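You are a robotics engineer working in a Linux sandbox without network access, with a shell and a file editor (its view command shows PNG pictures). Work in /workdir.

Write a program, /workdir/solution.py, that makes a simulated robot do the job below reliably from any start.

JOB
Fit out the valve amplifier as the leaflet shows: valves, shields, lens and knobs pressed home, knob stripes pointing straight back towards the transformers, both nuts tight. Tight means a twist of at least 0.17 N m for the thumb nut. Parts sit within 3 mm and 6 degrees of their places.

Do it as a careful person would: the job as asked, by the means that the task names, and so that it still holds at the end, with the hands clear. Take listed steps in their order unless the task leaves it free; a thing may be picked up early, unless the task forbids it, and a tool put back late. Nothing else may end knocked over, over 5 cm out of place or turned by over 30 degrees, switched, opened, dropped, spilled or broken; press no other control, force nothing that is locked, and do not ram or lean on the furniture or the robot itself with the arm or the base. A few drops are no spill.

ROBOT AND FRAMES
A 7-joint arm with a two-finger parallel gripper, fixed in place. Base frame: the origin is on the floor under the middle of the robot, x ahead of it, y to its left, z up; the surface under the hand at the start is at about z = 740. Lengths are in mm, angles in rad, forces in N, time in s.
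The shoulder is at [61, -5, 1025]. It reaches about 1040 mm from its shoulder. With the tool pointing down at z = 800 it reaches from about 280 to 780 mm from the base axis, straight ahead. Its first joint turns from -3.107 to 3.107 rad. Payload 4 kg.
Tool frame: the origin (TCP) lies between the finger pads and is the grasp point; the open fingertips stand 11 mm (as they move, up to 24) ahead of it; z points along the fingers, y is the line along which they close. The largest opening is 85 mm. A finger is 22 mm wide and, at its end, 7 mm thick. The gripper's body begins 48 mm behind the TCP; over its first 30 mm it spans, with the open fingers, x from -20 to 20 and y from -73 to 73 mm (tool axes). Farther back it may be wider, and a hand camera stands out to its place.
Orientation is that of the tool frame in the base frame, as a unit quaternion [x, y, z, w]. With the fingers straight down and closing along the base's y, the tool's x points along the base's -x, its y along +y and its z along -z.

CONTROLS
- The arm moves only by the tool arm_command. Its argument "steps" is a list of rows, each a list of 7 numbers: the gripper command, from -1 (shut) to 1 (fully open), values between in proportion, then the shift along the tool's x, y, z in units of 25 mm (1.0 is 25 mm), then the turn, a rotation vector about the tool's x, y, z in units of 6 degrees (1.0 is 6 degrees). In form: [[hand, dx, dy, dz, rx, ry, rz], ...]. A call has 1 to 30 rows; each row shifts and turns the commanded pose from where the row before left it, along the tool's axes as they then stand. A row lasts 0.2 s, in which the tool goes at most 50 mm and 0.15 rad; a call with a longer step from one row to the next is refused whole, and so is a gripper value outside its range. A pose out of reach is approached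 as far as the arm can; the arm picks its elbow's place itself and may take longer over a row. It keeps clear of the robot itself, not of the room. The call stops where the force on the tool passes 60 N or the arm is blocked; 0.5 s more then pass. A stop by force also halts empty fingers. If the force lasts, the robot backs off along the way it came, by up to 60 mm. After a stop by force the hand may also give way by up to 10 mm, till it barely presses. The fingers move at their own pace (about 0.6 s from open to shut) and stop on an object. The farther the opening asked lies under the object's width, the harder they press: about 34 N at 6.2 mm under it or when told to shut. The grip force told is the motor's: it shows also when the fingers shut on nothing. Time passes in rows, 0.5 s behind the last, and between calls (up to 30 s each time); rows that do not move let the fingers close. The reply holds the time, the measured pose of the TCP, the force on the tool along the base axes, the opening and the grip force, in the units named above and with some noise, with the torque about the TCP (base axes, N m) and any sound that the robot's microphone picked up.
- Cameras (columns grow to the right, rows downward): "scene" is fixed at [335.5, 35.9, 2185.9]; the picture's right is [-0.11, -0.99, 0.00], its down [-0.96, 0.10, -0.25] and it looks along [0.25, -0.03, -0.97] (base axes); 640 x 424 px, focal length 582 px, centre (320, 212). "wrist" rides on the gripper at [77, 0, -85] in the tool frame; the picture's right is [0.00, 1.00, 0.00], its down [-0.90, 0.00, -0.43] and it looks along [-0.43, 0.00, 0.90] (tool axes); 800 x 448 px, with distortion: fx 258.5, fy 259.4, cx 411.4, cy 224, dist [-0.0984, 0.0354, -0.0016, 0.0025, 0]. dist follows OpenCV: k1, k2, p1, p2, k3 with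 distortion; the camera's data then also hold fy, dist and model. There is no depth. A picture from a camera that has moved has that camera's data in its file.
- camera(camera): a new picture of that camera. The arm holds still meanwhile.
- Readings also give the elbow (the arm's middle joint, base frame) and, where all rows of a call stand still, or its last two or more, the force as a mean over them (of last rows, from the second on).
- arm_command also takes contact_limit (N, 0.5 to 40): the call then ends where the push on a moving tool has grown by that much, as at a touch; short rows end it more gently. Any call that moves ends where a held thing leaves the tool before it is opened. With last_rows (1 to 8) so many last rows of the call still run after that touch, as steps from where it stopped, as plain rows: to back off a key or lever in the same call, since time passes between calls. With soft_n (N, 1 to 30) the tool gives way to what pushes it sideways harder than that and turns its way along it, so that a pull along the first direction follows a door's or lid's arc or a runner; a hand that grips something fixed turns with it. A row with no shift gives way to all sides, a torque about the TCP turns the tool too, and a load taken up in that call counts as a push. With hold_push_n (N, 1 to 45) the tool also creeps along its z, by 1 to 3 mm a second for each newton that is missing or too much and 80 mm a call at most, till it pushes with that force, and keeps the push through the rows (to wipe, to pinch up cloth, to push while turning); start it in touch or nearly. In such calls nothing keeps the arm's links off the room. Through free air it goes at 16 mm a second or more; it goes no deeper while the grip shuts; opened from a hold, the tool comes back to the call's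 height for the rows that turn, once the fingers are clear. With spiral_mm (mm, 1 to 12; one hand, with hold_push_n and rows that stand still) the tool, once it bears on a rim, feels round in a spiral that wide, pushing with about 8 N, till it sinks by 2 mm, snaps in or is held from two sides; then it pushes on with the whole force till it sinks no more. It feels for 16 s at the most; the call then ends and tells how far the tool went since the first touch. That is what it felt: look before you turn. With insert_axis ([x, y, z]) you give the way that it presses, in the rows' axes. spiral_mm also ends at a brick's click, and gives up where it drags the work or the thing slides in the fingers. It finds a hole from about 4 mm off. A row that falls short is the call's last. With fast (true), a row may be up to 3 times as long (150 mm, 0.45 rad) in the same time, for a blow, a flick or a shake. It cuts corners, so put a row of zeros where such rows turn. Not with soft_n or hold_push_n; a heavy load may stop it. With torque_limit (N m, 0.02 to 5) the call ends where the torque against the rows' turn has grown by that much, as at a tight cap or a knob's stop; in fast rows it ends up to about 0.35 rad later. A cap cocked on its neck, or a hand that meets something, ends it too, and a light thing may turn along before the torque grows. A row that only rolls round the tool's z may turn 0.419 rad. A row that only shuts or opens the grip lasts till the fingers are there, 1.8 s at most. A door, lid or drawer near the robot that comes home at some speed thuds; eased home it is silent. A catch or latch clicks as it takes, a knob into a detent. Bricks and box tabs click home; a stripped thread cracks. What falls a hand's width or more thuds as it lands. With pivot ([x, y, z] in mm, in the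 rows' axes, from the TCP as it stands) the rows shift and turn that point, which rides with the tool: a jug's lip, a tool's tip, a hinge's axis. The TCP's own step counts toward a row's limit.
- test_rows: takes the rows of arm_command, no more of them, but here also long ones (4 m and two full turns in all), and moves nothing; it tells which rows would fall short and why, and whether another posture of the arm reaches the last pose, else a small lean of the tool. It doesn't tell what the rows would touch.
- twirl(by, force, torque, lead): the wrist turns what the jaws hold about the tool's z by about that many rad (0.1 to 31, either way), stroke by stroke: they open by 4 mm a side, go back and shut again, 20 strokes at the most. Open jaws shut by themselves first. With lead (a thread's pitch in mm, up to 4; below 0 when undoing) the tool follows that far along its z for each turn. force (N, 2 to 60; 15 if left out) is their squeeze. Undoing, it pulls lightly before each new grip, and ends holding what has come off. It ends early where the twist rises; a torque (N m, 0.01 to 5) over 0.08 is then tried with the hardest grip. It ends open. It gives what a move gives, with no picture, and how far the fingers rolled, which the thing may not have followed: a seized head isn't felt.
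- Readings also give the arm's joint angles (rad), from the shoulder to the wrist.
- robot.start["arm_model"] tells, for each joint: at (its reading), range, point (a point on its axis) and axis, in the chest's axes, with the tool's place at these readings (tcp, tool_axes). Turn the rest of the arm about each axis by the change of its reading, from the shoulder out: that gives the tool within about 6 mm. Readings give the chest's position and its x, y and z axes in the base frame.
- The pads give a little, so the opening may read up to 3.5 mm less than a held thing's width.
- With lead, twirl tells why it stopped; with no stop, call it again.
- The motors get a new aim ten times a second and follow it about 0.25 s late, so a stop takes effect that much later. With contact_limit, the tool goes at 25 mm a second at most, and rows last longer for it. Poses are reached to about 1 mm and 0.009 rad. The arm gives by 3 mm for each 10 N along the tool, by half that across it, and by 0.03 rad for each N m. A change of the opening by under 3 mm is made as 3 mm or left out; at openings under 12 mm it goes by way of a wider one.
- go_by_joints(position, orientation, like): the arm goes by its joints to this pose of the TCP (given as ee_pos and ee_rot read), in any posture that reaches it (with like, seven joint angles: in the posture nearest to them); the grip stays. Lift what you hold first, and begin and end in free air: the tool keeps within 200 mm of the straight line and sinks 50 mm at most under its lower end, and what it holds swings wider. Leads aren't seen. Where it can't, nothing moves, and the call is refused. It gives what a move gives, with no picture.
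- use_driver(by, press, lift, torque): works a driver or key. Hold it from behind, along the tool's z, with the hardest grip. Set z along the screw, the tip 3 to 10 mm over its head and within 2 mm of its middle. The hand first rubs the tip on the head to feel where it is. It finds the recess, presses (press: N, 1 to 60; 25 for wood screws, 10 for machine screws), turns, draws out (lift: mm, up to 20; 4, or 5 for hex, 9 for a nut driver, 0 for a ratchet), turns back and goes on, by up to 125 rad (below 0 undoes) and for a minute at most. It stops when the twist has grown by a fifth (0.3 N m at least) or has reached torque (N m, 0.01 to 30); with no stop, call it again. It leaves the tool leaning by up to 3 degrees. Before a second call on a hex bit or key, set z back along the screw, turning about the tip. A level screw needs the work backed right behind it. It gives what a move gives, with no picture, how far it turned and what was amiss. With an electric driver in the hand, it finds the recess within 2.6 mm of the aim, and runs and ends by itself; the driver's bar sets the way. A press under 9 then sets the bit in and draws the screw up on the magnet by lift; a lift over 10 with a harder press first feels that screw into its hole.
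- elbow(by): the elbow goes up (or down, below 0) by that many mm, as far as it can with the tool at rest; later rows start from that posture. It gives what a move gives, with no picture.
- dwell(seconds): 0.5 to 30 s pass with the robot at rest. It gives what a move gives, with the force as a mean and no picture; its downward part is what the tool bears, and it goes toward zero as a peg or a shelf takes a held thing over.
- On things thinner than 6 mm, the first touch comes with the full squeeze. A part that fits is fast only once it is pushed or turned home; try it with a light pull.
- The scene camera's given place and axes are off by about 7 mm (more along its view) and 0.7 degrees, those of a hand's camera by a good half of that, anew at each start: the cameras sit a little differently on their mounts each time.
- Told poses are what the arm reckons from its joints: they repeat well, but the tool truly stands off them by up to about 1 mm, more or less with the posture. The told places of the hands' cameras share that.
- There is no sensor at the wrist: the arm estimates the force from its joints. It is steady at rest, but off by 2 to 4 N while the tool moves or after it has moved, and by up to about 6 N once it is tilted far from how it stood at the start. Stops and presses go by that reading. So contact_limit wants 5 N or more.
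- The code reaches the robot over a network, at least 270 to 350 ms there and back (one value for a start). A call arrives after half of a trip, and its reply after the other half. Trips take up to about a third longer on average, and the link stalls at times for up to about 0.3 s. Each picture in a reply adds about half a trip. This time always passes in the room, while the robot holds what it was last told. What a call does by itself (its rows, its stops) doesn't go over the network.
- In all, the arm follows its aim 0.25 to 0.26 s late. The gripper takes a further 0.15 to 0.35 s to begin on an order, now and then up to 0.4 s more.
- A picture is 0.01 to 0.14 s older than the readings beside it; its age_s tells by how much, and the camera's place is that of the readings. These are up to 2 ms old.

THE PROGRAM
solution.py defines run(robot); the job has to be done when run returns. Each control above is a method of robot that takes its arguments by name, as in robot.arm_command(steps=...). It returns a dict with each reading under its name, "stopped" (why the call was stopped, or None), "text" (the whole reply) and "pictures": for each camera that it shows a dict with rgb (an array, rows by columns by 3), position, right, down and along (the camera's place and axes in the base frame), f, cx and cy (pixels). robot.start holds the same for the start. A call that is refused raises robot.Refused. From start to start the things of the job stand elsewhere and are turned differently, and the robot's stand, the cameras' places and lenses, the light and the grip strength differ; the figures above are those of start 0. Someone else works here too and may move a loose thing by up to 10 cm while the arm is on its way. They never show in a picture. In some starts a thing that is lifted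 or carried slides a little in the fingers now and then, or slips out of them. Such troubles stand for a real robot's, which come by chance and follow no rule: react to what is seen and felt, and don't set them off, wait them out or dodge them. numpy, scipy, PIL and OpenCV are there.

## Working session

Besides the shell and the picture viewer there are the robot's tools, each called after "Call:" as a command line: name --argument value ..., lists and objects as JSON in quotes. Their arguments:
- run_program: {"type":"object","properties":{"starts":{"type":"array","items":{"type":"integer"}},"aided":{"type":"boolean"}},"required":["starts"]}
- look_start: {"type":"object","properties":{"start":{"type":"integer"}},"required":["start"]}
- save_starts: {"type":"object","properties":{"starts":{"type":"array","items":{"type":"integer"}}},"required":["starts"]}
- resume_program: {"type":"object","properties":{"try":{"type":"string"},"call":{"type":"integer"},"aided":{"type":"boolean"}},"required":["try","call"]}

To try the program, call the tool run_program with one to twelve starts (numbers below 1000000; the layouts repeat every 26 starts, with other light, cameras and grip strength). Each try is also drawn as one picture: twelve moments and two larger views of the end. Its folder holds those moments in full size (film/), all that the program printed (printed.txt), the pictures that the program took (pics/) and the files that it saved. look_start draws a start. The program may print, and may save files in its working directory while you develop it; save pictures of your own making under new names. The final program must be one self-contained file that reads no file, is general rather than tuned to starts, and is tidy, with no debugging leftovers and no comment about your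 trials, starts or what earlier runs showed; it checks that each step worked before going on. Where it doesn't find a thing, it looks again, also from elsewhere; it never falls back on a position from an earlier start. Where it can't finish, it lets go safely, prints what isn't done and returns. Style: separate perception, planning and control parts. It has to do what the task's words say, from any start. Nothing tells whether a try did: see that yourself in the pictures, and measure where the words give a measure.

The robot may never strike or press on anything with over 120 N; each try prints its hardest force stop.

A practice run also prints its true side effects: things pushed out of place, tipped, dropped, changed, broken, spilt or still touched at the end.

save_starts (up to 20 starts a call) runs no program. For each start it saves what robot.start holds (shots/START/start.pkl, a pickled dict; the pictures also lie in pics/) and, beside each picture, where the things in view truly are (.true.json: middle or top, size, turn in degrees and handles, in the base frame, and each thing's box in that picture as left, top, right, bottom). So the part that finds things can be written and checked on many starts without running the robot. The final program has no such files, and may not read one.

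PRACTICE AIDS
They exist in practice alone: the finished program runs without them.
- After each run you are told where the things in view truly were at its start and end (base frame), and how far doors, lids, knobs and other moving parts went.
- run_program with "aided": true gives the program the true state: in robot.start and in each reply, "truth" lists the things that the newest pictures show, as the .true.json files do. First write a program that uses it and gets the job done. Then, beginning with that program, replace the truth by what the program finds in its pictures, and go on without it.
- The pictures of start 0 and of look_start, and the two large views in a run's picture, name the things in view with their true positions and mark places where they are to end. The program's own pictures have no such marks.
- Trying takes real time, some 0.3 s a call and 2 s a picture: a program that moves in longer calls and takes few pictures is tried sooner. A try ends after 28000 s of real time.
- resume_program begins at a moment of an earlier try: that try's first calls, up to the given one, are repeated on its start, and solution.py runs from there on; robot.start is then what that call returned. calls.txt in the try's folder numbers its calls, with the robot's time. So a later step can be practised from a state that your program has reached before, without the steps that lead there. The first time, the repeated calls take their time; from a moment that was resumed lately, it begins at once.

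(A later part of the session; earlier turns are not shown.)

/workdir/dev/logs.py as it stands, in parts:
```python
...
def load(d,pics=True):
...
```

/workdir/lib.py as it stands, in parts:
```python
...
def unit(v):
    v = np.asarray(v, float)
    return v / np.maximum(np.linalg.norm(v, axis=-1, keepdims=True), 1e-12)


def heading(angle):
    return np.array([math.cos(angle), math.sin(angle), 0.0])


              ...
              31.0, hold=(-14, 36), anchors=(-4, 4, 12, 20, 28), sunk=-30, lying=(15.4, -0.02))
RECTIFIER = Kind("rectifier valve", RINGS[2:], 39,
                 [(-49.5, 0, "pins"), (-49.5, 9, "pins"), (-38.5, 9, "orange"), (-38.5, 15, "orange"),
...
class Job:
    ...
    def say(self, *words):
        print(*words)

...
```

```bash
cd /workdir && for s in 100 104 24; do grep -A6 "rectifier valve" runs/039_start$s/say.txt | cut -c1-100 | grep -v "^--" | grep -v "push\|press" | head -24; done; sed -n '120,142p' runs/039_start100/calls.txt | cut -c1-150; python - <<'EOF'
import sys; sys.path.insert(0,'.')
from dev.data import *
for s in (100,104,24):
    L=load(f'runs/039_start{s}',False); last=None
    for n,name,a,r in L:
        if isinstance(r,dict):
            for t in r.get('truth') or []:
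                if t['name']=='rectifier valve' and (last is None or np.abs(np.subtract(t['centre'],last)).max()>.5):
                    last=t['centre']; print(s,n,{k:v for k,v in t.items() if k not in('box','name')})
EOF
```

```text
122 rectifier valve (62, 12) fit [639. 402.] 0 6.7
127   seen 0.80 moved 0.9 0 None
132   gap 0.2 off [-0.4  0.5  0.4]
135   refused [ 0.7  0.6  0.2  1.3 -0.4  0.8  0.6] [-0.2  0.4  0.2  2.  -2.1  0.4 -0.9]
141   touch [ 0.6  0.1 11.3]
258 rectifier valve (62, 12) fit [ 385. -507.] 0 6.3
262   seen 0.79 moved 1.3 2 None
267   gap 0.2 off [ 0.5  0.2 -0.2]
274   touch [-0.2 -0.6 12.1]
281   touch [ 0.7  0.7 12.3]
380 rectifier valve (62, 12) fit [ 395. -456.] 0 6.3
385   seen 0.80 moved 1.2 2 None
389   gap 0.2 off [-0.9 -0.4 -0.8]
397   touch [-0.2 -0.5 11. ]
404   touch [-0.   1.4 11.5]
505 rectifier valve (62, 12) fit [ 409. -334.] 0 6.7
510   seen 0.78 moved 1.6 2 None
515   gap -0.4 off [-0.5 -0.  -0.3]
523   touch [-0.4 -0.4 10.6]
532   touch [ 0.4  1.7 10.5]
626 rectifier valve (62, 12) fit [ 408. -337.] 0 7.1
630   seen 0.78 moved 0.7 0 None
635   gap -0.1 off [-0.5 -0.4 -0.6]
642   touch [-0.2 -0.7  9.7]
121 rectifier valve (62, 12) fit [551. 122.] 0 7.1
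126   seen 0.79 moved 0.6 2 None
131   gap 0.3 off [-0.4 -0.6 -0.4]
139   touch [ 0.3 -0.1 13. ]
147   touch [-1.7  0.4 13.2]
250 rectifier valve (62, 12) fit [497. 150.] 0 7.2
254   seen 0.76 moved 1.2 1 None
259   gap 0.3 off [-0.5  0.3 -0.4]
267   touch [ 0.7  0.6 11. ]
275   touch [ 2.2 -1.  10.9]
379 rectifier valve (62, 12) fit [ 453. -157.] 0 6.7
383   seen 0.81 moved 0.5 0 None
388   gap 0.3 off [0.7 0.1 0. ]
394   touch [ 0.4 -0.1  9.1]
406 small valve (-75, -42) fit [536. 308.] 0 4.7
98 rectifier valve (62, 12) fit [ 409. -191.] 0 6.0
103   seen 0.81 moved 0.3 0 None
108   gap 0.2 off [ 0.2  0.  -0.9]
114   touch [ 0.4  0.1 11. ]
122   touch [-1.8 -0.8 11.3]
222 rectifier valve (62, 12) fit [ 350. -382.] 0 6.6
226   seen 0.76 moved 0.4 0 None
230   gap -0.9 off [ 0.3  0.1 -0.3]
237   touch [0.6 0.6 8.7]
248 small valve (45, -42) shove [498.  61.] 0 0
120 289.0 s arm_command
121 290.4 s arm_command
122 292.3 s arm_command
123 295.4 s arm_command
124 301.7 s go_by_joints
125 302.0 s camera
126 304.6 s arm_command
127 304.9 s camera
128 307.4 s arm_command
129 308.8 s arm_command
130 309.8 s arm_command
131 312.1 s arm_command
132 314.0 s arm_command
133 315.4 s arm_command
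134 317.9 s arm_command
135 325.2 s arm_command
136 326.6 s arm_command
137 328.5 s arm_command
138 329.7 s arm_command
139 330.7 s arm_command
140 332.6 s arm_command
141 333.6 s arm_command
142 334.5 s arm_command
100 0 {'centre': [640.0, 405.0, 758.0], 'size': [39.0, 38.0, 99.0], 'yaw': -43.0, 'tilt': 85, 'foot_top_z': [735.0, 781.0]}
100 132 {'centre': [641.0, 405.0, 758.0], 'size': [39.0, 38.0, 99.0], 'yaw': -43.0, 'tilt': 85, 'foot_top_z': [735.0, 781.0]}
100 133 {'centre': [641.0, 405.0, 788.0], 'size': [39.0, 38.0, 99.0], 'yaw': -43.0, 'tilt': 85, 'foot_top_z': [765.0, 811.0]}
100 134 {'centre': [641.0, 405.0, 989.0], 'size': [39.0, 38.0, 99.0], 'yaw': -43.0, 'tilt': 85, 'foot_top_z': [965.0, 1012.0]}
100 136 {'centre': [715.0, -62.0, 987.0], 'size': [39.0, 38.0, 99.0], 'yaw': 107.0, 'tilt': 10, 'foot_top_z': [935.0, 1039.0]}
100 137 {'centre': [687.0, -122.0, 977.0], 'size': [39.0, 38.0, 99.0], 'yaw': 91.0, 'tilt': 2, 'foot_top_z': [927.0, 1027.0]}
100 138 {'centre': [687.0, -120.0, 852.0], 'size': [39.0, 38.0, 99.0], 'yaw': 91.0, 'tilt': 2, 'foot_top_z': [802.0, 902.0]}
100 139 {'centre': [687.0, -120.0, 853.0], 'size': [39.0, 38.0, 99.0], 'yaw': 91.0, 'tilt': 3, 'foot_top_z': [802.0, 903.0]}
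100 140 {'centre': [686.0, -120.0, 852.0], 'size': [39.0, 38.0, 99.0], 'yaw': 91.0, 'tilt': 2, 'foot_top_z': [802.0, 903.0]}
100 141 {'centre': [687.0, -121.0, 842.0], 'size': [39.0, 38.0, 99.0], 'yaw': 91.0, 'tilt': 2, 'foot_top_z': [791.0, 892.0]}
100 142 {'centre': [687.0, -121.0, 841.0], 'size': [39.0, 38.0, 99.0], 'yaw': 91.0, 'tilt': 3, 'foot_top_z': [791.0, 892.0]}
100 145 {'centre': [687.0, -121.0, 842.0], 'size': [39.0, 38.0, 99.0], 'yaw': 91.0, 'tilt': 3, 'foot_top_z': [791.0, 892.0]}
100 146 {'centre': [685.0, -121.0, 847.0], 'size': [39.0, 38.0, 99.0], 'yaw': 91.0, 'tilt': 3, 'foot_top_z': [796.0, 897.0]}
100 147 {'centre': [685.0, -120.0, 847.0], 'size': [39.0, 38.0, 99.0], 'yaw': 91.0, 'tilt': 2, 'foot_top_z': [797.0, 897.0]}
100 148 {'centre': [685.0, -120.0, 842.0], 'size': [39.0, 38.0, 99.0], 'yaw': 91.0, 'tilt': 3, 'foot_top_z': [791.0, 892.0]}
100 151 {'centre': [686.0, -120.0, 841.0], 'size': [39.0, 38.0, 99.0], 'yaw': 91.0, 'tilt': 3, 'foot_top_z': [791.0, 892.0]}
100 152 {'centre': [686.0, -121.0, 841.0], 'size': [39.0, 38.0, 99.0], 'yaw': 91.0, 'tilt': 4, 'foot_top_z': [790.0, 893.0]}
100 153 {'centre': [686.0, -120.0, 841.0], 'size': [39.0, 38.0, 99.0], 'yaw': 91.0, 'tilt': 3, 'foot_top_z': [790.0, 892.0]}
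100 154 {'centre': [685.0, -120.0, 842.0], 'size': [39.0, 38.0, 99.0], 'yaw': 91.0, 'tilt': 3, 'foot_top_z': [791.0, 892.0]}
100 155 {'centre': [689.0, -120.0, 846.0], 'size': [39.0, 38.0, 99.0], 'yaw': 91.0, 'tilt': 4, 'foot_top_z': [795.0, 898.0]}
100 156 {'centre': [688.0, -121.0, 847.0], 'size': [39.0, 38.0, 99.0], 'yaw': 91.0, 'tilt': 4, 'foot_top_z': [796.0, 899.0]}
100 157 {'centre': [688.0, -121.0, 841.0], 'size': [39.0, 38.0, 99.0], 'yaw': 91.0, 'tilt': 5, 'foot_top_z': [790.0, 893.0]}
100 159 {'centre': [689.0, -121.0, 841.0], 'size': [39.0, 38.0, 99.0], 'yaw': 91.0, 'tilt': 6, 'foot_top_z': [790.0, 893.0]}
100 160 {'centre': [689.0, -121.0, 842.0], 'size': [39.0, 38.0, 99.0], 'yaw': 91.0, 'tilt': 5, 'foot_top_z': [790.0, 893.0]}
100 161 {'centre': [689.0, -121.0, 841.0], 'size': [39.0, 38.0, 99.0], 'yaw': 91.0, 'tilt': 6, 'foot_top_z': [790.0, 893.0]}
100 162 {'centre': [688.0, -121.0, 841.0], 'size': [39.0, 38.0, 99.0], 'yaw': 91.0, 'tilt': 5, 'foot_top_z': [790.0, 893.0]}
100 163 {'centre': [685.0, -122.0, 847.0], 'size': [39.0, 38.0, 99.0], 'yaw': 91.0, 'tilt': 6, 'foot_top_z': [795.0, 899.0]}
100 164 {'centre': [685.0, -121.0, 847.0], 'size': [39.0, 38.0, 99.0], 'yaw': 91.0, 'tilt': 5, 'foot_top_z': [796.0, 899.0]}
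100 165 {'centre': [685.0, -121.0, 841.0], 'size': [39.0, 38.0, 99.0], 'yaw': 91.0, 'tilt': 6, 'foot_top_z': [790.0, 893.0]}
100 166 {'centre': [686.0, -121.0, 841.0], 'size': [39.0, 38.0, 99.0], 'yaw': 91.0, 'tilt': 6, 'foot_top_z': [789.0, 894.0]}
100 167 {'centre': [685.0, -121.0, 841.0], 'size': [39.0, 38.0, 99.0], 'yaw': 91.0, 'tilt': 6, 'foot_top_z': [790.0, 893.0]}
100 168 {'centre': [686.0, -121.0, 841.0], 'size': [39.0, 38.0, 99.0], 'yaw': 91.0, 'tilt': 6, 'foot_top_z': [789.0, 893.0]}
100 169 {'centre': [685.0, -121.0, 841.0], 'size': [39.0, 38.0, 99.0], 'yaw': 91.0, 'tilt': 6, 'foot_top_z': [789.0, 893.0]}
100 170 {'centre': [685.0, -121.0, 842.0], 'size': [39.0, 38.0, 99.0], 'yaw': 91.0, 'tilt': 6, 'foot_top_z': [790.0, 893.0]}
100 171 {'centre': [685.0, -120.0, 847.0], 'size': [39.0, 38.0, 99.0], 'yaw': 91.0, 'tilt': 5, 'foot_top_z': [795.0, 899.0]}
100 172 {'centre': [684.0, -118.0, 847.0], 'size': [39.0, 38.0, 99.0], 'yaw': 91.0, 'tilt': 6, 'foot_top_z': [795.0, 899.0]}
100 173 {'centre': [685.0, -119.0, 842.0], 'size': [39.0, 38.0, 99.0], 'yaw': 91.0, 'tilt': 7, 'foot_top_z': [790.0, 894.0]}
100 174 {'centre': [685.0, -118.0, 842.0], 'size': [39.0, 38.0, 99.0], 'yaw': 91.0, 'tilt': 7, 'foot_top_z': [790.0, 894.0]}
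100 175 {'centre': [686.0, -119.0, 842.0], 'size': [39.0, 38.0, 99.0], 'yaw': 91.0, 'tilt': 7, 'foot_top_z': [789.0, 894.0]}
100 176 {'centre': [685.0, -119.0, 842.0], 'size': [39.0, 38.0, 99.0], 'yaw': 91.0, 'tilt': 7, 'foot_top_z': [789.0, 894.0]}
100 177 {'centre': [686.0, -119.0, 842.0], 'size': [39.0, 38.0, 99.0], 'yaw': 91.0, 'tilt': 7, 'foot_top_z': [790.0, 894.0]}
100 178 {'centre': [685.0, -119.0, 842.0], 'size': [39.0, 38.0, 99.0], 'yaw': 91.0, 'tilt': 7, 'foot_top_z': [790.0, 894.0]}
100 179 {'centre': [686.0, -122.0, 847.0], 'size': [39.0, 38.0, 99.0], 'yaw': 91.0, 'tilt': 7, 'foot_top_z': [795.0, 899.0]}
100 180 {'centre': [686.0, -122.0, 848.0], 'size': [39.0, 38.0, 99.0], 'yaw': 91.0, 'tilt': 7, 'foot_top_z': [795.0, 900.0]}
100 181 {'centre': [686.0, -122.0, 842.0], 'size': [39.0, 38.0, 99.0], 'yaw': 91.0, 'tilt': 8, 'foot_top_z': [789.0, 894.0]}
100 182 {'centre': [687.0, -122.0, 841.0], 'size': [39.0, 38.0, 99.0], 'yaw': 91.0, 'tilt': 8, 'foot_top_z': [789.0, 894.0]}
100 186 {'centre': [688.0, -122.0, 841.0], 'size': [39.0, 38.0, 99.0], 'yaw': 91.0, 'tilt': 9, 'foot_top_z': [789.0, 894.0]}
100 187 {'centre': [686.0, -119.0, 847.0], 'size': [39.0, 38.0, 99.0], 'yaw': 91.0, 'tilt': 9, 'foot_top_z': [794.0, 900.0]}
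100 188 {'centre': [686.0, -120.0, 847.0], 'size': [39.0, 38.0, 99.0], 'yaw': 91.0, 'tilt': 9, 'foot_top_z': [795.0, 900.0]}
100 189 {'centre': [686.0, -120.0, 842.0], 'size': [39.0, 38.0, 99.0], 'yaw': 91.0, 'tilt': 10, 'foot_top_z': [789.0, 895.0]}
100 190 {'centre': [686.0, -119.0, 842.0], 'size': [39.0, 38.0, 99.0], 'yaw': 91.0, 'tilt': 9, 'foot_top_z': [789.0, 895.0]}
100 194 {'centre': [685.0, -119.0, 842.0], 'size': [39.0, 38.0, 99.0], 'yaw': 91.0, 'tilt': 9, 'foot_top_z': [789.0, 895.0]}
100 195 {'centre': [683.0, -122.0, 847.0], 'size': [39.0, 38.0, 99.0], 'yaw': 91.0, 'tilt': 9, 'foot_top_z': [794.0, 900.0]}
100 196 {'centre': [683.0, -121.0, 847.0], 'size': [39.0, 38.0, 99.0], 'yaw': 91.0, 'tilt': 9, 'foot_top_z': [794.0, 900.0]}
100 197 {'centre': [682.0, -122.0, 842.0], 'size': [39.0, 38.0, 99.0], 'yaw': 91.0, 'tilt': 12, 'foot_top_z': [789.0, 895.0]}
100 199 {'centre': [683.0, -121.0, 842.0], 'size': [39.0, 38.0, 99.0], 'yaw': 91.0, 'tilt': 12, 'foot_top_z': [789.0, 895.0]}
100 200 {'centre': [683.0, -122.0, 842.0], 'size': [39.0, 38.0, 99.0], 'yaw': 91.0, 'tilt': 12, 'foot_top_z': [788.0, 895.0]}
100 203 {'centre': [681.0, -119.0, 848.0], 'size': [39.0, 38.0, 99.0], 'yaw': 91.0, 'tilt': 13, 'foot_top_z': [794.0, 901.0]}
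100 204 {'centre': [682.0, -119.0, 848.0], 'size': [39.0, 38.0, 99.0], 'yaw': 91.0, 'tilt': 13, 'foot_top_z': [794.0, 901.0]}
100 205 {'centre': [682.0, -119.0, 842.0], 'size': [39.0, 38.0, 99.0], 'yaw': 91.0, 'tilt': 14, 'foot_top_z': [789.0, 896.0]}
100 210 {'centre': [681.0, -118.0, 842.0], 'size': [39.0, 38.0, 99.0], 'yaw': 91.0, 'tilt': 14, 'foot_top_z': [789.0, 896.0]}
100 211 {'centre': [687.0, -122.0, 847.0], 'size': [39.0, 38.0, 99.0], 'yaw': 92.0, 'tilt': 14, 'foot_top_z': [794.0, 901.0]}
100 213 {'centre': [688.0, -122.0, 841.0], 'size': [39.0, 38.0, 99.0], 'yaw': 91.0, 'tilt': 15, 'foot_top_z': [788.0, 895.0]}
100 214 {'centre': [687.0, -122.0, 841.0], 'size': [39.0, 38.0, 99.0], 'yaw': 91.0, 'tilt': 15, 'foot_top_z': [788.0, 895.0]}
100 217 {'centre': [688.0, -122.0, 841.0], 'size': [39.0, 38.0, 99.0], 'yaw': 91.0, 'tilt': 16, 'foot_top_z': [787.0, 895.0]}
100 219 {'centre': [687.0, -122.0, 841.0], 'size': [39.0, 38.0, 99.0], 'yaw': 91.0, 'tilt': 16, 'foot_top_z': [788.0, 895.0]}
100 220 {'centre': [686.0, -119.0, 847.0], 'size': [39.0, 38.0, 99.0], 'yaw': 91.0, 'tilt': 16, 'foot_top_z': [794.0, 901.0]}
100 221 {'centre': [686.0, -119.0, 848.0], 'size': [39.0, 38.0, 99.0], 'yaw': 91.0, 'tilt': 16, 'foot_top_z': [794.0, 902.0]}
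100 222 {'centre': [687.0, -120.0, 842.0], 'size': [39.0, 38.0, 99.0], 'yaw': 91.0, 'tilt': 18, 'foot_top_z': [788.0, 896.0]}
100 223 {'centre': [686.0, -119.0, 842.0], 'size': [39.0, 38.0, 99.0], 'yaw': 91.0, 'tilt': 17, 'foot_top_z': [788.0, 896.0]}
100 224 {'centre': [687.0, -119.0, 842.0], 'size': [39.0, 38.0, 99.0], 'yaw': 91.0, 'tilt': 18, 'foot_top_z': [788.0, 896.0]}
100 227 {'centre': [686.0, -119.0, 842.0], 'size': [39.0, 38.0, 99.0], 'yaw': 91.0, 'tilt': 18, 'foot_top_z': [788.0, 896.0]}
100 228 {'centre': [679.0, -120.0, 848.0], 'size': [39.0, 38.0, 99.0], 'yaw': 92.0, 'tilt': 19, 'foot_top_z': [794.0, 902.0]}
100 229 {'centre': [680.0, -120.0, 848.0], 'size': [39.0, 38.0, 99.0], 'yaw': 91.0, 'tilt': 18, 'foot_top_z': [794.0, 902.0]}
100 230 {'centre': [680.0, -121.0, 842.0], 'size': [39.0, 38.0, 99.0], 'yaw': 91.0, 'tilt': 20, 'foot_top_z': [787.0, 896.0]}
100 231 {'centre': [679.0, -120.0, 841.0], 'size': [39.0, 38.0, 99.0], 'yaw': 92.0, 'tilt': 21, 'foot_top_z': [787.0, 896.0]}
100 232 {'centre': [680.0, -120.0, 841.0], 'size': [39.0, 38.0, 99.0], 'yaw': 91.0, 'tilt': 22, 'foot_top_z': [787.0, 895.0]}
100 235 {'centre': [675.0, -123.0, 836.0], 'size': [39.0, 38.0, 99.0], 'yaw': 92.0, 'tilt': 38, 'foot_top_z': [785.0, 888.0]}
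100 236 {'centre': [676.0, -123.0, 835.0], 'size': [39.0, 38.0, 99.0], 'yaw': 92.0, 'tilt': 40, 'foot_top_z': [784.0, 886.0]}
100 237 {'centre': [677.0, -123.0, 835.0], 'size': [39.0, 38.0, 99.0], 'yaw': 92.0, 'tilt': 41, 'foot_top_z': [784.0, 886.0]}
100 239 {'centre': [674.0, -120.0, 829.0], 'size': [39.0, 38.0, 99.0], 'yaw': 101.0, 'tilt': 53, 'foot_top_z': [783.0, 876.0]}
100 240 {'centre': [674.0, -122.0, 825.0], 'size': [39.0, 38.0, 99.0], 'yaw': 102.0, 'tilt': 60, 'foot_top_z': [782.0, 868.0]}
100 241 {'centre': [673.0, -122.0, 825.0], 'size': [39.0, 38.0, 99.0], 'yaw': 103.0, 'tilt': 62, 'foot_top_z': [784.0, 867.0]}
100 242 {'centre': [673.0, -123.0, 863.0], 'size': [39.0, 38.0, 99.0], 'yaw': 103.0, 'tilt': 62, 'foot_top_z': [821.0, 904.0]}
100 243 {'centre': [680.0, -123.0, 987.0], 'size': [39.0, 38.0, 99.0], 'yaw': 102.0, 'tilt': 62, 'foot_top_z': [946.0, 1029.0]}
100 244 {'centre': [646.0, -131.0, 947.0], 'size': [39.0, 38.0, 99.0], 'yaw': 146.0, 'tilt': 84, 'foot_top_z': [922.0, 972.0]}
100 245 {'centre': [403.0, -457.0, 997.0], 'size': [39.0, 38.0, 99.0], 'yaw': 132.0, 'tilt': 144, 'foot_top_z': [943.0, 1052.0]}
100 246 {'centre': [403.0, -458.0, 796.0], 'size': [39.0, 38.0, 99.0], 'yaw': 132.0, 'tilt': 144, 'foot_top_z': [742.0, 851.0]}
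100 247 {'centre': [403.0, -458.0, 783.0], 'size': [39.0, 38.0, 99.0], 'yaw': 132.0, 'tilt': 143, 'foot_top_z': [729.0, 838.0]}
100 248 {'centre': [383.0, -508.0, 758.0], 'size': [39.0, 38.0, 99.0], 'yaw': 152.0, 'tilt': 85, 'foot_top_z': [727.0, 790.0]}
100 249 {'centre': [384.0, -509.0, 758.0], 'size': [39.0, 38.0, 99.0], 'yaw': 152.0, 'tilt': 85, 'foot_top_z': [727.0, 789.0]}
100 267 {'centre': [385.0, -511.0, 758.0], 'size': [39.0, 38.0, 99.0], 'yaw': 152.0, 'tilt': 85, 'foot_top_z': [727.0, 789.0]}
100 268 {'centre': [385.0, -511.0, 788.0], 'size': [39.0, 38.0, 99.0], 'yaw': 152.0, 'tilt': 85, 'foot_top_z': [757.0, 819.0]}
100 269 {'centre': [386.0, -512.0, 996.0], 'size': [39.0, 38.0, 99.0], 'yaw': 153.0, 'tilt': 85, 'foot_top_z': [964.0, 1027.0]}
100 270 {'centre': [658.0, -120.0, 967.0], 'size': [39.0, 38.0, 99.0], 'yaw': 22.0, 'tilt': 2, 'foot_top_z': [916.0, 1017.0]}
100 271 {'centre': [687.0, -120.0, 851.0], 'size': [39.0, 38.0, 99.0], 'yaw': 22.0, 'tilt': 2, 'foot_top_z': [800.0, 901.0]}
100 272 {'centre': [686.0, -121.0, 850.0], 'size': [39.0, 38.0, 99.0], 'yaw': 22.0, 'tilt': 2, 'foot_top_z': [800.0, 901.0]}
100 273 {'centre': [686.0, -121.0, 851.0], 'size': [39.0, 38.0, 99.0], 'yaw': 22.0, 'tilt': 2, 'foot_top_z': [800.0, 901.0]}
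100 274 {'centre': [686.0, -121.0, 841.0], 'size': [39.0, 38.0, 99.0], 'yaw': 22.0, 'tilt': 2, 'foot_top_z': [791.0, 892.0]}
100 275 {'centre': [687.0, -121.0, 841.0], 'size': [39.0, 38.0, 99.0], 'yaw': 22.0, 'tilt': 2, 'foot_top_z': [791.0, 892.0]}
100 279 {'centre': [687.0, -118.0, 846.0], 'size': [39.0, 38.0, 99.0], 'yaw': 22.0, 'tilt': 2, 'foot_top_z': [795.0, 896.0]}
< truncated lines 174-642 >
...9.0], 'yaw': 77.0, 'tilt': 14, 'foot_top_z': [790.0, 895.0]}
104 353 {'centre': [736.0, -64.0, 842.0], 'size': [39.0, 38.0, 99.0], 'yaw': 77.0, 'tilt': 14, 'foot_top_z': [790.0, 895.0]}
104 354 {'centre': [735.0, -64.0, 842.0], 'size': [39.0, 38.0, 99.0], 'yaw': 77.0, 'tilt': 14, 'foot_top_z': [790.0, 895.0]}
104 357 {'centre': [741.0, -63.0, 847.0], 'size': [39.0, 38.0, 99.0], 'yaw': 77.0, 'tilt': 14, 'foot_top_z': [795.0, 900.0]}
104 358 {'centre': [741.0, -64.0, 848.0], 'size': [39.0, 38.0, 99.0], 'yaw': 77.0, 'tilt': 14, 'foot_top_z': [795.0, 901.0]}
104 359 {'centre': [742.0, -64.0, 841.0], 'size': [39.0, 38.0, 99.0], 'yaw': 77.0, 'tilt': 15, 'foot_top_z': [789.0, 894.0]}
104 360 {'centre': [741.0, -64.0, 841.0], 'size': [39.0, 38.0, 99.0], 'yaw': 77.0, 'tilt': 15, 'foot_top_z': [789.0, 894.0]}
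104 361 {'centre': [741.0, -64.0, 842.0], 'size': [39.0, 38.0, 99.0], 'yaw': 77.0, 'tilt': 15, 'foot_top_z': [789.0, 894.0]}
104 362 {'centre': [741.0, -64.0, 841.0], 'size': [39.0, 38.0, 99.0], 'yaw': 77.0, 'tilt': 16, 'foot_top_z': [789.0, 894.0]}
104 363 {'centre': [740.0, -64.0, 842.0], 'size': [39.0, 38.0, 99.0], 'yaw': 77.0, 'tilt': 16, 'foot_top_z': [789.0, 894.0]}
104 364 {'centre': [740.0, -64.0, 853.0], 'size': [39.0, 38.0, 99.0], 'yaw': 77.0, 'tilt': 16, 'foot_top_z': [800.0, 906.0]}
104 365 {'centre': [738.0, -63.0, 975.0], 'size': [39.0, 38.0, 99.0], 'yaw': 77.0, 'tilt': 16, 'foot_top_z': [922.0, 1028.0]}
104 366 {'centre': [456.0, -150.0, 991.0], 'size': [39.0, 38.0, 99.0], 'yaw': 159.0, 'tilt': 100, 'foot_top_z': [963.0, 1019.0]}
104 367 {'centre': [457.0, -151.0, 793.0], 'size': [39.0, 38.0, 99.0], 'yaw': 159.0, 'tilt': 100, 'foot_top_z': [765.0, 821.0]}
104 368 {'centre': [456.0, -151.0, 761.0], 'size': [39.0, 38.0, 99.0], 'yaw': 159.0, 'tilt': 100, 'foot_top_z': [733.0, 788.0]}
104 369 {'centre': [453.0, -158.0, 758.0], 'size': [39.0, 38.0, 99.0], 'yaw': 159.0, 'tilt': 85, 'foot_top_z': [735.0, 782.0]}
104 389 {'centre': [453.0, -158.0, 788.0], 'size': [39.0, 38.0, 99.0], 'yaw': 159.0, 'tilt': 85, 'foot_top_z': [764.0, 811.0]}
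104 390 {'centre': [453.0, -158.0, 990.0], 'size': [39.0, 38.0, 99.0], 'yaw': 159.0, 'tilt': 85, 'foot_top_z': [966.0, 1013.0]}
104 391 {'centre': [742.0, -64.0, 970.0], 'size': [39.0, 38.0, 99.0], 'yaw': 8.0, 'tilt': 0, 'foot_top_z': [921.0, 1020.0]}
104 392 {'centre': [742.0, -63.0, 852.0], 'size': [39.0, 38.0, 99.0], 'yaw': 8.0, 'tilt': 0, 'foot_top_z': [802.0, 901.0]}
104 393 {'centre': [741.0, -63.0, 852.0], 'size': [39.0, 38.0, 99.0], 'yaw': 8.0, 'tilt': 0, 'foot_top_z': [802.0, 902.0]}
104 394 {'centre': [742.0, -64.0, 839.0], 'size': [39.0, 38.0, 99.0], 'yaw': 8.0, 'tilt': 0, 'foot_top_z': [790.0, 889.0]}
104 396 {'centre': [742.0, -64.0, 838.0], 'size': [39.0, 38.0, 99.0], 'yaw': 8.0, 'tilt': 0, 'foot_top_z': [789.0, 888.0]}
104 397 {'centre': [742.0, -64.0, 837.0], 'size': [39.0, 38.0, 99.0], 'yaw': 8.0, 'tilt': 1, 'foot_top_z': [787.0, 886.0]}
104 398 {'centre': [742.0, -63.0, 836.0], 'size': [39.0, 38.0, 99.0], 'yaw': 7.0, 'tilt': 0, 'foot_top_z': [787.0, 886.0]}
104 400 {'centre': [742.0, -64.0, 835.0], 'size': [39.0, 38.0, 99.0], 'yaw': 8.0, 'tilt': 0, 'foot_top_z': [786.0, 885.0]}
104 402 {'centre': [742.0, -64.0, 831.0], 'size': [39.0, 38.0, 99.0], 'yaw': 8.0, 'tilt': 0, 'foot_top_z': [781.0, 880.0]}
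24 0 {'centre': [409.0, -189.0, 758.0], 'size': [39.0, 38.0, 99.0], 'yaw': -22.0, 'tilt': 85, 'foot_top_z': [735.0, 781.0]}
24 108 {'centre': [410.0, -189.0, 758.0], 'size': [39.0, 38.0, 99.0], 'yaw': -22.0, 'tilt': 85, 'foot_top_z': [735.0, 781.0]}
24 109 {'centre': [410.0, -189.0, 788.0], 'size': [39.0, 38.0, 99.0], 'yaw': -22.0, 'tilt': 85, 'foot_top_z': [765.0, 812.0]}
24 110 {'centre': [411.0, -189.0, 988.0], 'size': [39.0, 38.0, 99.0], 'yaw': -22.0, 'tilt': 85, 'foot_top_z': [964.0, 1011.0]}
24 111 {'centre': [635.0, -321.0, 973.0], 'size': [39.0, 38.0, 99.0], 'yaw': 96.0, 'tilt': 5, 'foot_top_z': [922.0, 1024.0]}
24 112 {'centre': [635.0, -322.0, 853.0], 'size': [39.0, 38.0, 99.0], 'yaw': 98.0, 'tilt': 6, 'foot_top_z': [801.0, 905.0]}
24 113 {'centre': [635.0, -321.0, 853.0], 'size': [39.0, 38.0, 99.0], 'yaw': 98.0, 'tilt': 6, 'foot_top_z': [801.0, 904.0]}
24 114 {'centre': [635.0, -321.0, 842.0], 'size': [39.0, 38.0, 99.0], 'yaw': 98.0, 'tilt': 6, 'foot_top_z': [790.0, 893.0]}
24 117 {'centre': [636.0, -321.0, 841.0], 'size': [39.0, 38.0, 99.0], 'yaw': 98.0, 'tilt': 6, 'foot_top_z': [790.0, 893.0]}
24 120 {'centre': [632.0, -321.0, 848.0], 'size': [39.0, 38.0, 99.0], 'yaw': 98.0, 'tilt': 6, 'foot_top_z': [797.0, 899.0]}
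24 121 {'centre': [632.0, -321.0, 847.0], 'size': [39.0, 38.0, 99.0], 'yaw': 98.0, 'tilt': 6, 'foot_top_z': [796.0, 899.0]}
24 122 {'centre': [632.0, -322.0, 842.0], 'size': [39.0, 38.0, 99.0], 'yaw': 99.0, 'tilt': 6, 'foot_top_z': [791.0, 894.0]}
24 123 {'centre': [633.0, -321.0, 842.0], 'size': [39.0, 38.0, 99.0], 'yaw': 98.0, 'tilt': 6, 'foot_top_z': [791.0, 893.0]}
24 125 {'centre': [633.0, -322.0, 842.0], 'size': [39.0, 38.0, 99.0], 'yaw': 99.0, 'tilt': 6, 'foot_top_z': [790.0, 894.0]}
24 126 {'centre': [633.0, -321.0, 842.0], 'size': [39.0, 38.0, 99.0], 'yaw': 99.0, 'tilt': 6, 'foot_top_z': [790.0, 894.0]}
24 127 {'centre': [633.0, -320.0, 842.0], 'size': [39.0, 38.0, 99.0], 'yaw': 99.0, 'tilt': 6, 'foot_top_z': [790.0, 894.0]}
24 128 {'centre': [636.0, -322.0, 848.0], 'size': [39.0, 38.0, 99.0], 'yaw': 98.0, 'tilt': 6, 'foot_top_z': [796.0, 900.0]}
24 129 {'centre': [636.0, -320.0, 847.0], 'size': [39.0, 38.0, 99.0], 'yaw': 98.0, 'tilt': 7, 'foot_top_z': [795.0, 899.0]}
24 130 {'centre': [637.0, -321.0, 841.0], 'size': [39.0, 38.0, 99.0], 'yaw': 98.0, 'tilt': 6, 'foot_top_z': [790.0, 893.0]}
24 133 {'centre': [636.0, -321.0, 841.0], 'size': [39.0, 38.0, 99.0], 'yaw': 98.0, 'tilt': 6, 'foot_top_z': [790.0, 893.0]}
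24 134 {'centre': [635.0, -321.0, 842.0], 'size': [39.0, 38.0, 99.0], 'yaw': 98.0, 'tilt': 7, 'foot_top_z': [790.0, 893.0]}
24 135 {'centre': [633.0, -323.0, 848.0], 'size': [39.0, 38.0, 99.0], 'yaw': 98.0, 'tilt': 7, 'foot_top_z': [796.0, 899.0]}
24 136 {'centre': [633.0, -323.0, 847.0], 'size': [39.0, 38.0, 99.0], 'yaw': 98.0, 'tilt': 7, 'foot_top_z': [796.0, 899.0]}
24 137 {'centre': [633.0, -323.0, 842.0], 'size': [39.0, 38.0, 99.0], 'yaw': 99.0, 'tilt': 6, 'foot_top_z': [790.0, 894.0]}
24 138 {'centre': [634.0, -322.0, 842.0], 'size': [39.0, 38.0, 99.0], 'yaw': 98.0, 'tilt': 6, 'foot_top_z': [790.0, 894.0]}
24 142 {'centre': [633.0, -321.0, 849.0], 'size': [39.0, 38.0, 99.0], 'yaw': 98.0, 'tilt': 7, 'foot_top_z': [797.0, 901.0]}
24 143 {'centre': [633.0, -319.0, 847.0], 'size': [39.0, 38.0, 99.0], 'yaw': 98.0, 'tilt': 7, 'foot_top_z': [795.0, 899.0]}
24 144 {'centre': [633.0, -320.0, 842.0], 'size': [39.0, 38.0, 99.0], 'yaw': 99.0, 'tilt': 7, 'foot_top_z': [790.0, 894.0]}
24 145 {'centre': [634.0, -320.0, 842.0], 'size': [39.0, 38.0, 99.0], 'yaw': 99.0, 'tilt': 7, 'foot_top_z': [789.0, 894.0]}
24 146 {'centre': [633.0, -320.0, 842.0], 'size': [39.0, 38.0, 99.0], 'yaw': 99.0, 'tilt': 7, 'foot_top_z': [790.0, 894.0]}
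24 148 {'centre': [634.0, -320.0, 842.0], 'size': [39.0, 38.0, 99.0], 'yaw': 98.0, 'tilt': 7, 'foot_top_z': [789.0, 894.0]}
24 149 {'centre': [633.0, -320.0, 842.0], 'size': [39.0, 38.0, 99.0], 'yaw': 99.0, 'tilt': 7, 'foot_top_z': [790.0, 894.0]}
24 151 {'centre': [634.0, -323.0, 848.0], 'size': [39.0, 38.0, 99.0], 'yaw': 99.0, 'tilt': 7, 'foot_top_z': [795.0, 900.0]}
24 152 {'centre': [635.0, -321.0, 847.0], 'size': [39.0, 38.0, 99.0], 'yaw': 99.0, 'tilt': 7, 'foot_top_z': [795.0, 900.0]}
24 153 {'centre': [635.0, -322.0, 842.0], 'size': [39.0, 38.0, 99.0], 'yaw': 99.0, 'tilt': 8, 'foot_top_z': [789.0, 894.0]}
24 154 {'centre': [635.0, -323.0, 842.0], 'size': [39.0, 38.0, 99.0], 'yaw': 99.0, 'tilt': 8, 'foot_top_z': [789.0, 894.0]}
24 156 {'centre': [635.0, -322.0, 842.0], 'size': [39.0, 38.0, 99.0], 'yaw': 99.0, 'tilt': 8, 'foot_top_z': [789.0, 894.0]}
24 157 {'centre': [634.0, -323.0, 842.0], 'size': [39.0, 38.0, 99.0], 'yaw': 99.0, 'tilt': 8, 'foot_top_z': [789.0, 895.0]}
24 158 {'centre': [635.0, -319.0, 847.0], 'size': [39.0, 38.0, 99.0], 'yaw': 99.0, 'tilt': 8, 'foot_top_z': [795.0, 900.0]}
24 159 {'centre': [635.0, -320.0, 849.0], 'size': [39.0, 38.0, 99.0], 'yaw': 99.0, 'tilt': 8, 'foot_top_z': [796.0, 901.0]}
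24 160 {'centre': [634.0, -320.0, 842.0], 'size': [39.0, 38.0, 99.0], 'yaw': 99.0, 'tilt': 8, 'foot_top_z': [789.0, 895.0]}
24 163 {'centre': [635.0, -320.0, 842.0], 'size': [39.0, 38.0, 99.0], 'yaw': 99.0, 'tilt': 8, 'foot_top_z': [789.0, 895.0]}
24 164 {'centre': [634.0, -320.0, 842.0], 'size': [39.0, 38.0, 99.0], 'yaw': 99.0, 'tilt': 9, 'foot_top_z': [789.0, 895.0]}
24 165 {'centre': [631.0, -322.0, 848.0], 'size': [39.0, 38.0, 99.0], 'yaw': 99.0, 'tilt': 9, 'foot_top_z': [795.0, 901.0]}
24 166 {'centre': [630.0, -323.0, 848.0], 'size': [39.0, 38.0, 99.0], 'yaw': 99.0, 'tilt': 8, 'foot_top_z': [795.0, 901.0]}
24 167 {'centre': [631.0, -322.0, 842.0], 'size': [39.0, 38.0, 99.0], 'yaw': 99.0, 'tilt': 9, 'foot_top_z': [789.0, 895.0]}
24 168 {'centre': [631.0, -323.0, 842.0], 'size': [39.0, 38.0, 99.0], 'yaw': 99.0, 'tilt': 10, 'foot_top_z': [789.0, 896.0]}
24 169 {'centre': [630.0, -323.0, 842.0], 'size': [39.0, 38.0, 99.0], 'yaw': 98.0, 'tilt': 10, 'foot_top_z': [789.0, 896.0]}
24 170 {'centre': [631.0, -323.0, 842.0], 'size': [39.0, 38.0, 99.0], 'yaw': 99.0, 'tilt': 10, 'foot_top_z': [789.0, 896.0]}
24 171 {'centre': [631.0, -322.0, 842.0], 'size': [39.0, 38.0, 99.0], 'yaw': 99.0, 'tilt': 10, 'foot_top_z': [788.0, 896.0]}
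24 172 {'centre': [630.0, -323.0, 842.0], 'size': [39.0, 38.0, 99.0], 'yaw': 99.0, 'tilt': 10, 'foot_top_z': [789.0, 896.0]}
24 173 {'centre': [630.0, -319.0, 848.0], 'size': [39.0, 38.0, 99.0], 'yaw': 99.0, 'tilt': 11, 'foot_top_z': [794.0, 902.0]}
24 175 {'centre': [630.0, -320.0, 842.0], 'size': [39.0, 38.0, 99.0], 'yaw': 99.0, 'tilt': 11, 'foot_top_z': [788.0, 896.0]}
24 179 {'centre': [631.0, -320.0, 842.0], 'size': [39.0, 38.0, 99.0], 'yaw': 98.0, 'tilt': 12, 'foot_top_z': [788.0, 896.0]}
24 180 {'centre': [629.0, -320.0, 842.0], 'size': [39.0, 38.0, 99.0], 'yaw': 98.0, 'tilt': 12, 'foot_top_z': [788.0, 896.0]}
24 181 {'centre': [635.0, -322.0, 847.0], 'size': [39.0, 38.0, 99.0], 'yaw': 99.0, 'tilt': 12, 'foot_top_z': [793.0, 901.0]}
24 182 {'centre': [636.0, -323.0, 850.0], 'size': [39.0, 38.0, 99.0], 'yaw': 99.0, 'tilt': 12, 'foot_top_z': [796.0, 904.0]}
24 183 {'centre': [636.0, -322.0, 841.0], 'size': [39.0, 38.0, 99.0], 'yaw': 99.0, 'tilt': 12, 'foot_top_z': [787.0, 895.0]}
24 184 {'centre': [635.0, -322.0, 842.0], 'size': [39.0, 38.0, 99.0], 'yaw': 99.0, 'tilt': 12, 'foot_top_z': [787.0, 896.0]}
24 186 {'centre': [636.0, -322.0, 841.0], 'size': [39.0, 38.0, 99.0], 'yaw': 99.0, 'tilt': 12, 'foot_top_z': [787.0, 896.0]}
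24 188 {'centre': [634.0, -323.0, 842.0], 'size': [39.0, 38.0, 99.0], 'yaw': 99.0, 'tilt': 13, 'foot_top_z': [787.0, 896.0]}
24 189 {'centre': [635.0, -319.0, 847.0], 'size': [39.0, 38.0, 99.0], 'yaw': 99.0, 'tilt': 14, 'foot_top_z': [793.0, 902.0]}
24 190 {'centre': [635.0, -320.0, 849.0], 'size': [39.0, 38.0, 99.0], 'yaw': 99.0, 'tilt': 13, 'foot_top_z': [795.0, 903.0]}
24 191 {'centre': [635.0, -320.0, 842.0], 'size': [39.0, 38.0, 99.0], 'yaw': 99.0, 'tilt': 14, 'foot_top_z': [787.0, 896.0]}
24 196 {'centre': [634.0, -319.0, 842.0], 'size': [39.0, 38.0, 99.0], 'yaw': 99.0, 'tilt': 14, 'foot_top_z': [787.0, 896.0]}
24 197 {'centre': [628.0, -321.0, 848.0], 'size': [39.0, 38.0, 99.0], 'yaw': 99.0, 'tilt': 15, 'foot_top_z': [794.0, 903.0]}
24 198 {'centre': [629.0, -321.0, 849.0], 'size': [39.0, 38.0, 99.0], 'yaw': 99.0, 'tilt': 14, 'foot_top_z': [795.0, 904.0]}
24 199 {'centre': [629.0, -322.0, 842.0], 'size': [39.0, 38.0, 99.0], 'yaw': 99.0, 'tilt': 14, 'foot_top_z': [788.0, 897.0]}
24 200 {'centre': [628.0, -321.0, 842.0], 'size': [39.0, 38.0, 99.0], 'yaw': 99.0, 'tilt': 15, 'foot_top_z': [788.0, 897.0]}
24 202 {'centre': [629.0, -321.0, 842.0], 'size': [39.0, 38.0, 99.0], 'yaw': 99.0, 'tilt': 15, 'foot_top_z': [788.0, 897.0]}
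24 203 {'centre': [630.0, -321.0, 842.0], 'size': [39.0, 38.0, 99.0], 'yaw': 99.0, 'tilt': 16, 'foot_top_z': [787.0, 897.0]}
24 204 {'centre': [629.0, -321.0, 842.0], 'size': [39.0, 38.0, 99.0], 'yaw': 99.0, 'tilt': 16, 'foot_top_z': [787.0, 897.0]}
24 205 {'centre': [629.0, -320.0, 842.0], 'size': [39.0, 38.0, 99.0], 'yaw': 99.0, 'tilt': 17, 'foot_top_z': [787.0, 897.0]}
24 206 {'centre': [629.0, -320.0, 854.0], 'size': [39.0, 38.0, 99.0], 'yaw': 99.0, 'tilt': 17, 'foot_top_z': [799.0, 909.0]}
24 207 {'centre': [631.0, -321.0, 975.0], 'size': [39.0, 38.0, 99.0], 'yaw': 99.0, 'tilt': 17, 'foot_top_z': [920.0, 1030.0]}
24 208 {'centre': [506.0, -252.0, 902.0], 'size': [39.0, 38.0, 99.0], 'yaw': 121.0, 'tilt': 51, 'foot_top_z': [851.0, 952.0]}
24 209 {'centre': [355.0, -378.0, 993.0], 'size': [39.0, 38.0, 99.0], 'yaw': 115.0, 'tilt': 100, 'foot_top_z': [963.0, 1023.0]}
24 210 {'centre': [355.0, -378.0, 795.0], 'size': [39.0, 38.0, 99.0], 'yaw': 115.0, 'tilt': 100, 'foot_top_z': [765.0, 825.0]}
24 211 {'centre': [355.0, -377.0, 763.0], 'size': [39.0, 38.0, 99.0], 'yaw': 115.0, 'tilt': 100, 'foot_top_z': [733.0, 794.0]}
24 212 {'centre': [350.0, -381.0, 758.0], 'size': [39.0, 38.0, 99.0], 'yaw': 116.0, 'tilt': 85, 'foot_top_z': [731.0, 786.0]}
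24 230 {'centre': [350.0, -383.0, 758.0], 'size': [39.0, 38.0, 99.0], 'yaw': 116.0, 'tilt': 85, 'foot_top_z': [731.0, 785.0]}
24 231 {'centre': [350.0, -382.0, 788.0], 'size': [39.0, 38.0, 99.0], 'yaw': 116.0, 'tilt': 85, 'foot_top_z': [761.0, 815.0]}
24 232 {'centre': [350.0, -383.0, 992.0], 'size': [39.0, 38.0, 99.0], 'yaw': 116.0, 'tilt': 85, 'foot_top_z': [965.0, 1019.0]}
24 233 {'centre': [535.0, -225.0, 920.0], 'size': [39.0, 38.0, 99.0], 'yaw': 134.0, 'tilt': 31, 'foot_top_z': [865.0, 976.0]}
24 234 {'centre': [636.0, -323.0, 977.0], 'size': [39.0, 38.0, 99.0], 'yaw': 103.0, 'tilt': 0, 'foot_top_z': [928.0, 1027.0]}
24 235 {'centre': [636.0, -323.0, 852.0], 'size': [39.0, 38.0, 99.0], 'yaw': 104.0, 'tilt': 1, 'foot_top_z': [803.0, 902.0]}
24 236 {'centre': [636.0, -323.0, 853.0], 'size': [39.0, 38.0, 99.0], 'yaw': 103.0, 'tilt': 0, 'foot_top_z': [803.0, 902.0]}
24 237 {'centre': [637.0, -322.0, 839.0], 'size': [39.0, 38.0, 99.0], 'yaw': 103.0, 'tilt': 0, 'foot_top_z': [790.0, 889.0]}
24 239 {'centre': [637.0, -322.0, 838.0], 'size': [39.0, 38.0, 99.0], 'yaw': 103.0, 'tilt': 0, 'foot_top_z': [789.0, 888.0]}
24 240 {'centre': [637.0, -322.0, 837.0], 'size': [39.0, 38.0, 99.0], 'yaw': 104.0, 'tilt': 0, 'foot_top_z': [787.0, 886.0]}
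24 241 {'centre': [637.0, -322.0, 836.0], 'size': [39.0, 38.0, 99.0], 'yaw': 103.0, 'tilt': 0, 'foot_top_z': [786.0, 886.0]}
24 242 {'centre': [637.0, -322.0, 835.0], 'size': [39.0, 38.0, 99.0], 'yaw': 104.0, 'tilt': 0, 'foot_top_z': [786.0, 885.0]}
24 244 {'centre': [637.0, -322.0, 831.0], 'size': [39.0, 38.0, 99.0], 'yaw': 103.0, 'tilt': 0, 'foot_top_z': [781.0, 880.0]}
```

```bash
cd /workdir && export OMP_NUM_THREADS=1 && cat > tmp/h2.py <<'EOF'
import sys,re,glob; sys.path.insert(0,'.')
from dev.data import *
name='rectifier valve'
def tr(r): return next((t for t in r.get('truth') or [] if t['name']==name),None)
for d in sorted(glob.glob('runs/03[2369]_start*')):
    lines=open(d+'/say.txt').read().splitlines(); L={n:r for n,_,a,r in load(d,False) if isinstance(r,dict)}
    seat=[tr(L[n]) for n in L if tr(L[n]) and tr(L[n])['centre'][2]==831 and tr(L[n])['tilt']<3]
    if not seat: continue
    seat=np.mean([t['centre'] for t in seat[-30:]],axis=0)
    blocks=[]; cur=None
    for l in lines:
        if re.match(r'\d+ [a-z]',l):
            cur=[l] if re.match(rf'\d+ {name} .* fit',l) else None
            if cur: blocks.append(cur)
        elif cur is not None: cur.append(l)
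    for b in blocks:
        t=[l for l in b if ' touch [' in l]
        if not t: continue
        n=int(t[0].split()[0])-1; g=int([l for l in b if ' gap ' in l][0].split()[0])+1
        if not tr(L[g]) or not tr(L[n]): continue
        Rg,Rh=(Rotation.from_quat(L[k]['ee_rot']).as_matrix() for k in (g,n)); tg,th=tr(L[g]),tr(L[n])
        if tg['tilt']<60: continue
        a=heading(math.radians(tg['yaw']-90))*math.sin(math.radians(tg['tilt']))+Z*math.cos(math.radians(tg['tilt']))
        p=Rh@Rg.T@a; fw=unit(Rh[:,2]*[1,1,0]); ac=np.cross(Z,fw); c=np.array(th['centre'])-seat
        inhand=Rg.T@(np.array(tg['centre'])+12*a-L[g]['ee_pos'])
        print(d[5:],len(t),'ok' if 'True' in ''.join(b) else 'FAIL','pred tilt fw %.1f ac %.1f'%(math.degrees(p@fw),math.degrees(p@ac)),'true',th['tilt'],'centre fw %.1f ac %.1f'%(c@fw,c@ac),'bulge',inhand.round())
EOF
python tmp/h2.py
```

```text
032_start1 1 ok pred tilt fw 0.3 ac 1.2 true 1 centre fw -0.0 ac 1.0 bulge [ 4. -0. 17.]
032_start11 1 ok pred tilt fw 0.0 ac 0.3 true 0 centre fw 2.0 ac -0.0 bulge [ 3.  1. 17.]
032_start12 1 ok pred tilt fw 0.0 ac -0.4 true 0 centre fw 0.7 ac -0.7 bulge [-3. -1. 16.]
032_start13 1 ok pred tilt fw -0.2 ac 3.4 true 0 centre fw -0.1 ac 1.0 bulge [ 5.  1. 17.]
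032_start3 1 ok pred tilt fw 0.1 ac 0.1 true 0 centre fw 1.0 ac 1.0 bulge [ 3.  0. 17.]
032_start4 1 ok pred tilt fw 0.8 ac -2.4 true 0 centre fw 0.0 ac -1.0 bulge [ 4. -0. 18.]
032_start6 1 ok pred tilt fw -0.4 ac 4.2 true 1 centre fw 1.0 ac -0.3 bulge [ 3.  1. 15.]
032_start9 1 ok pred tilt fw 0.6 ac 1.1 true 2 centre fw -1.0 ac -0.0 bulge [-1.  1. 13.]
033_start14 1 ok pred tilt fw -0.4 ac -0.3 true 0 centre fw -0.9 ac 1.1 bulge [-3. -0. 15.]
033_start15 2 ok pred tilt fw 0.1 ac 1.2 true 0 centre fw 2.0 ac 1.0 bulge [ 3.  1. 17.]
033_start16 1 ok pred tilt fw -0.4 ac -0.6 true 1 centre fw 1.0 ac 1.0 bulge [-4.  1.  8.]
033_start17 1 ok pred tilt fw 1.1 ac -0.7 true 1 centre fw 0.0 ac 0.0 bulge [ 2. -0. 14.]
033_start18 1 FAIL pred tilt fw -10.0 ac -7.6 true 167 centre fw 2.0 ac 3.0 bulge [-5. -1.  9.]
033_start18 6 ok pred tilt fw 0.8 ac -2.6 true 3 centre fw -0.5 ac 0.9 bulge [ 7. -0. 19.]
033_start19 1 ok pred tilt fw -0.2 ac 1.4 true 0 centre fw -0.1 ac 1.0 bulge [ 4.  0. 17.]
033_start21 1 ok pred tilt fw 0.1 ac -0.4 true 2 centre fw -1.0 ac -0.0 bulge [ 4.  0. 18.]
033_start3 11 FAIL pred tilt fw -0.1 ac -0.9 true 1 centre fw -1.0 ac 1.0 bulge [ 3. -0. 18.]
033_start3 1 ok pred tilt fw -0.2 ac 2.9 true 1 centre fw 0.6 ac -1.3 bulge [ 0. -0. 14.]
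036_start16 1 ok pred tilt fw -0.1 ac -0.4 true 1 centre fw 0.0 ac 0.0 bulge [ 4.  0. 17.]
036_start18 1 ok pred tilt fw -0.0 ac -0.0 true 0 centre fw 0.1 ac 1.0 bulge [-3.  1. 14.]
036_start20 3 ok pred tilt fw 0.3 ac -1.0 true 1 centre fw -1.0 ac 1.7 bulge [ 7. -0. 19.]
036_start21 1 ok pred tilt fw 0.5 ac -1.8 true 1 centre fw -1.0 ac 1.0 bulge [ 5. -0. 18.]
036_start22 1 ok pred tilt fw 0.2 ac -1.4 true 2 centre fw 1.0 ac 1.0 bulge [ 4. -0. 13.]
036_start24 1 ok pred tilt fw 0.1 ac -2.6 true 3 centre fw 1.0 ac 1.0 bulge [ 4. -0. 20.]
036_start25 1 ok pred tilt fw 0.3 ac -0.6 true 1 centre fw -0.2 ac -1.0 bulge [ 0.  1. 14.]
036_start49 1 ok pred tilt fw -11.2 ac -12.9 true 1 centre fw -0.2 ac -1.0 bulge [21. -3. 34.]
039_start100 12 FAIL pred tilt fw -0.2 ac -2.3 true 2 centre fw -1.0 ac 1.0 bulge [ 4.  1. 14.]
039_start100 12 FAIL pred tilt fw -0.4 ac 7.9 true 2 centre fw 0.5 ac -0.9 bulge [ 7.  0. 20.]
039_start100 12 FAIL pred tilt fw 0.4 ac 3.8 true 3 centre fw -1.0 ac 0.2 bulge [ 3.  2. 14.]
039_start100 12 FAIL pred tilt fw 0.5 ac 2.4 true 4 centre fw -2.1 ac 0.8 bulge [ 2.  2. 18.]
039_start100 12 FAIL pred tilt fw 0.0 ac 6.2 true 1 centre fw -2.0 ac -0.0 bulge [-3. -2. 17.]
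039_start100 3 ok pred tilt fw -0.1 ac -0.1 true 2 centre fw -1.0 ac -0.3 bulge [ 0.  0. 22.]
039_start101 1 ok pred tilt fw -8.5 ac -13.4 true 1 centre fw 1.0 ac -0.2 bulge [19. -3. 35.]
039_start102 3 ok pred tilt fw -0.1 ac -1.7 true 1 centre fw 0.0 ac 1.0 bulge [ 3.  0. 17.]
039_start103 3 ok pred tilt fw 0.4 ac -0.1 true 1 centre fw -2.1 ac -0.6 bulge [ 1.  1. 15.]
039_start104 12 FAIL pred tilt fw 0.4 ac -2.9 true 2 centre fw -2.2 ac 0.5 bulge [ 4.  1. 17.]
039_start104 12 FAIL pred tilt fw 0.1 ac -0.9 true 0 centre fw -1.2 ac 0.7 bulge [-3. -0. 16.]
039_start104 1 ok pred tilt fw -0.3 ac -0.0 true 0 centre fw -1.1 ac -0.8 bulge [ 3.  0. 19.]
039_start105 1 ok pred tilt fw -0.0 ac -0.4 true 0 centre fw 0.0 ac 0.0 bulge [ 3.  0. 17.]
039_start22 1 ok pred tilt fw -0.1 ac -1.0 true 1 centre fw 0.0 ac 1.0 bulge [ 4. -0. 13.]
039_start24 12 FAIL pred tilt fw 0.2 ac -1.7 true 6 centre fw -2.0 ac 1.0 bulge [ 4.  0. 18.]
039_start24 1 ok pred tilt fw -0.0 ac 1.4 true 0 centre fw -1.0 ac -1.0 bulge [-4. -0. 12.]
```

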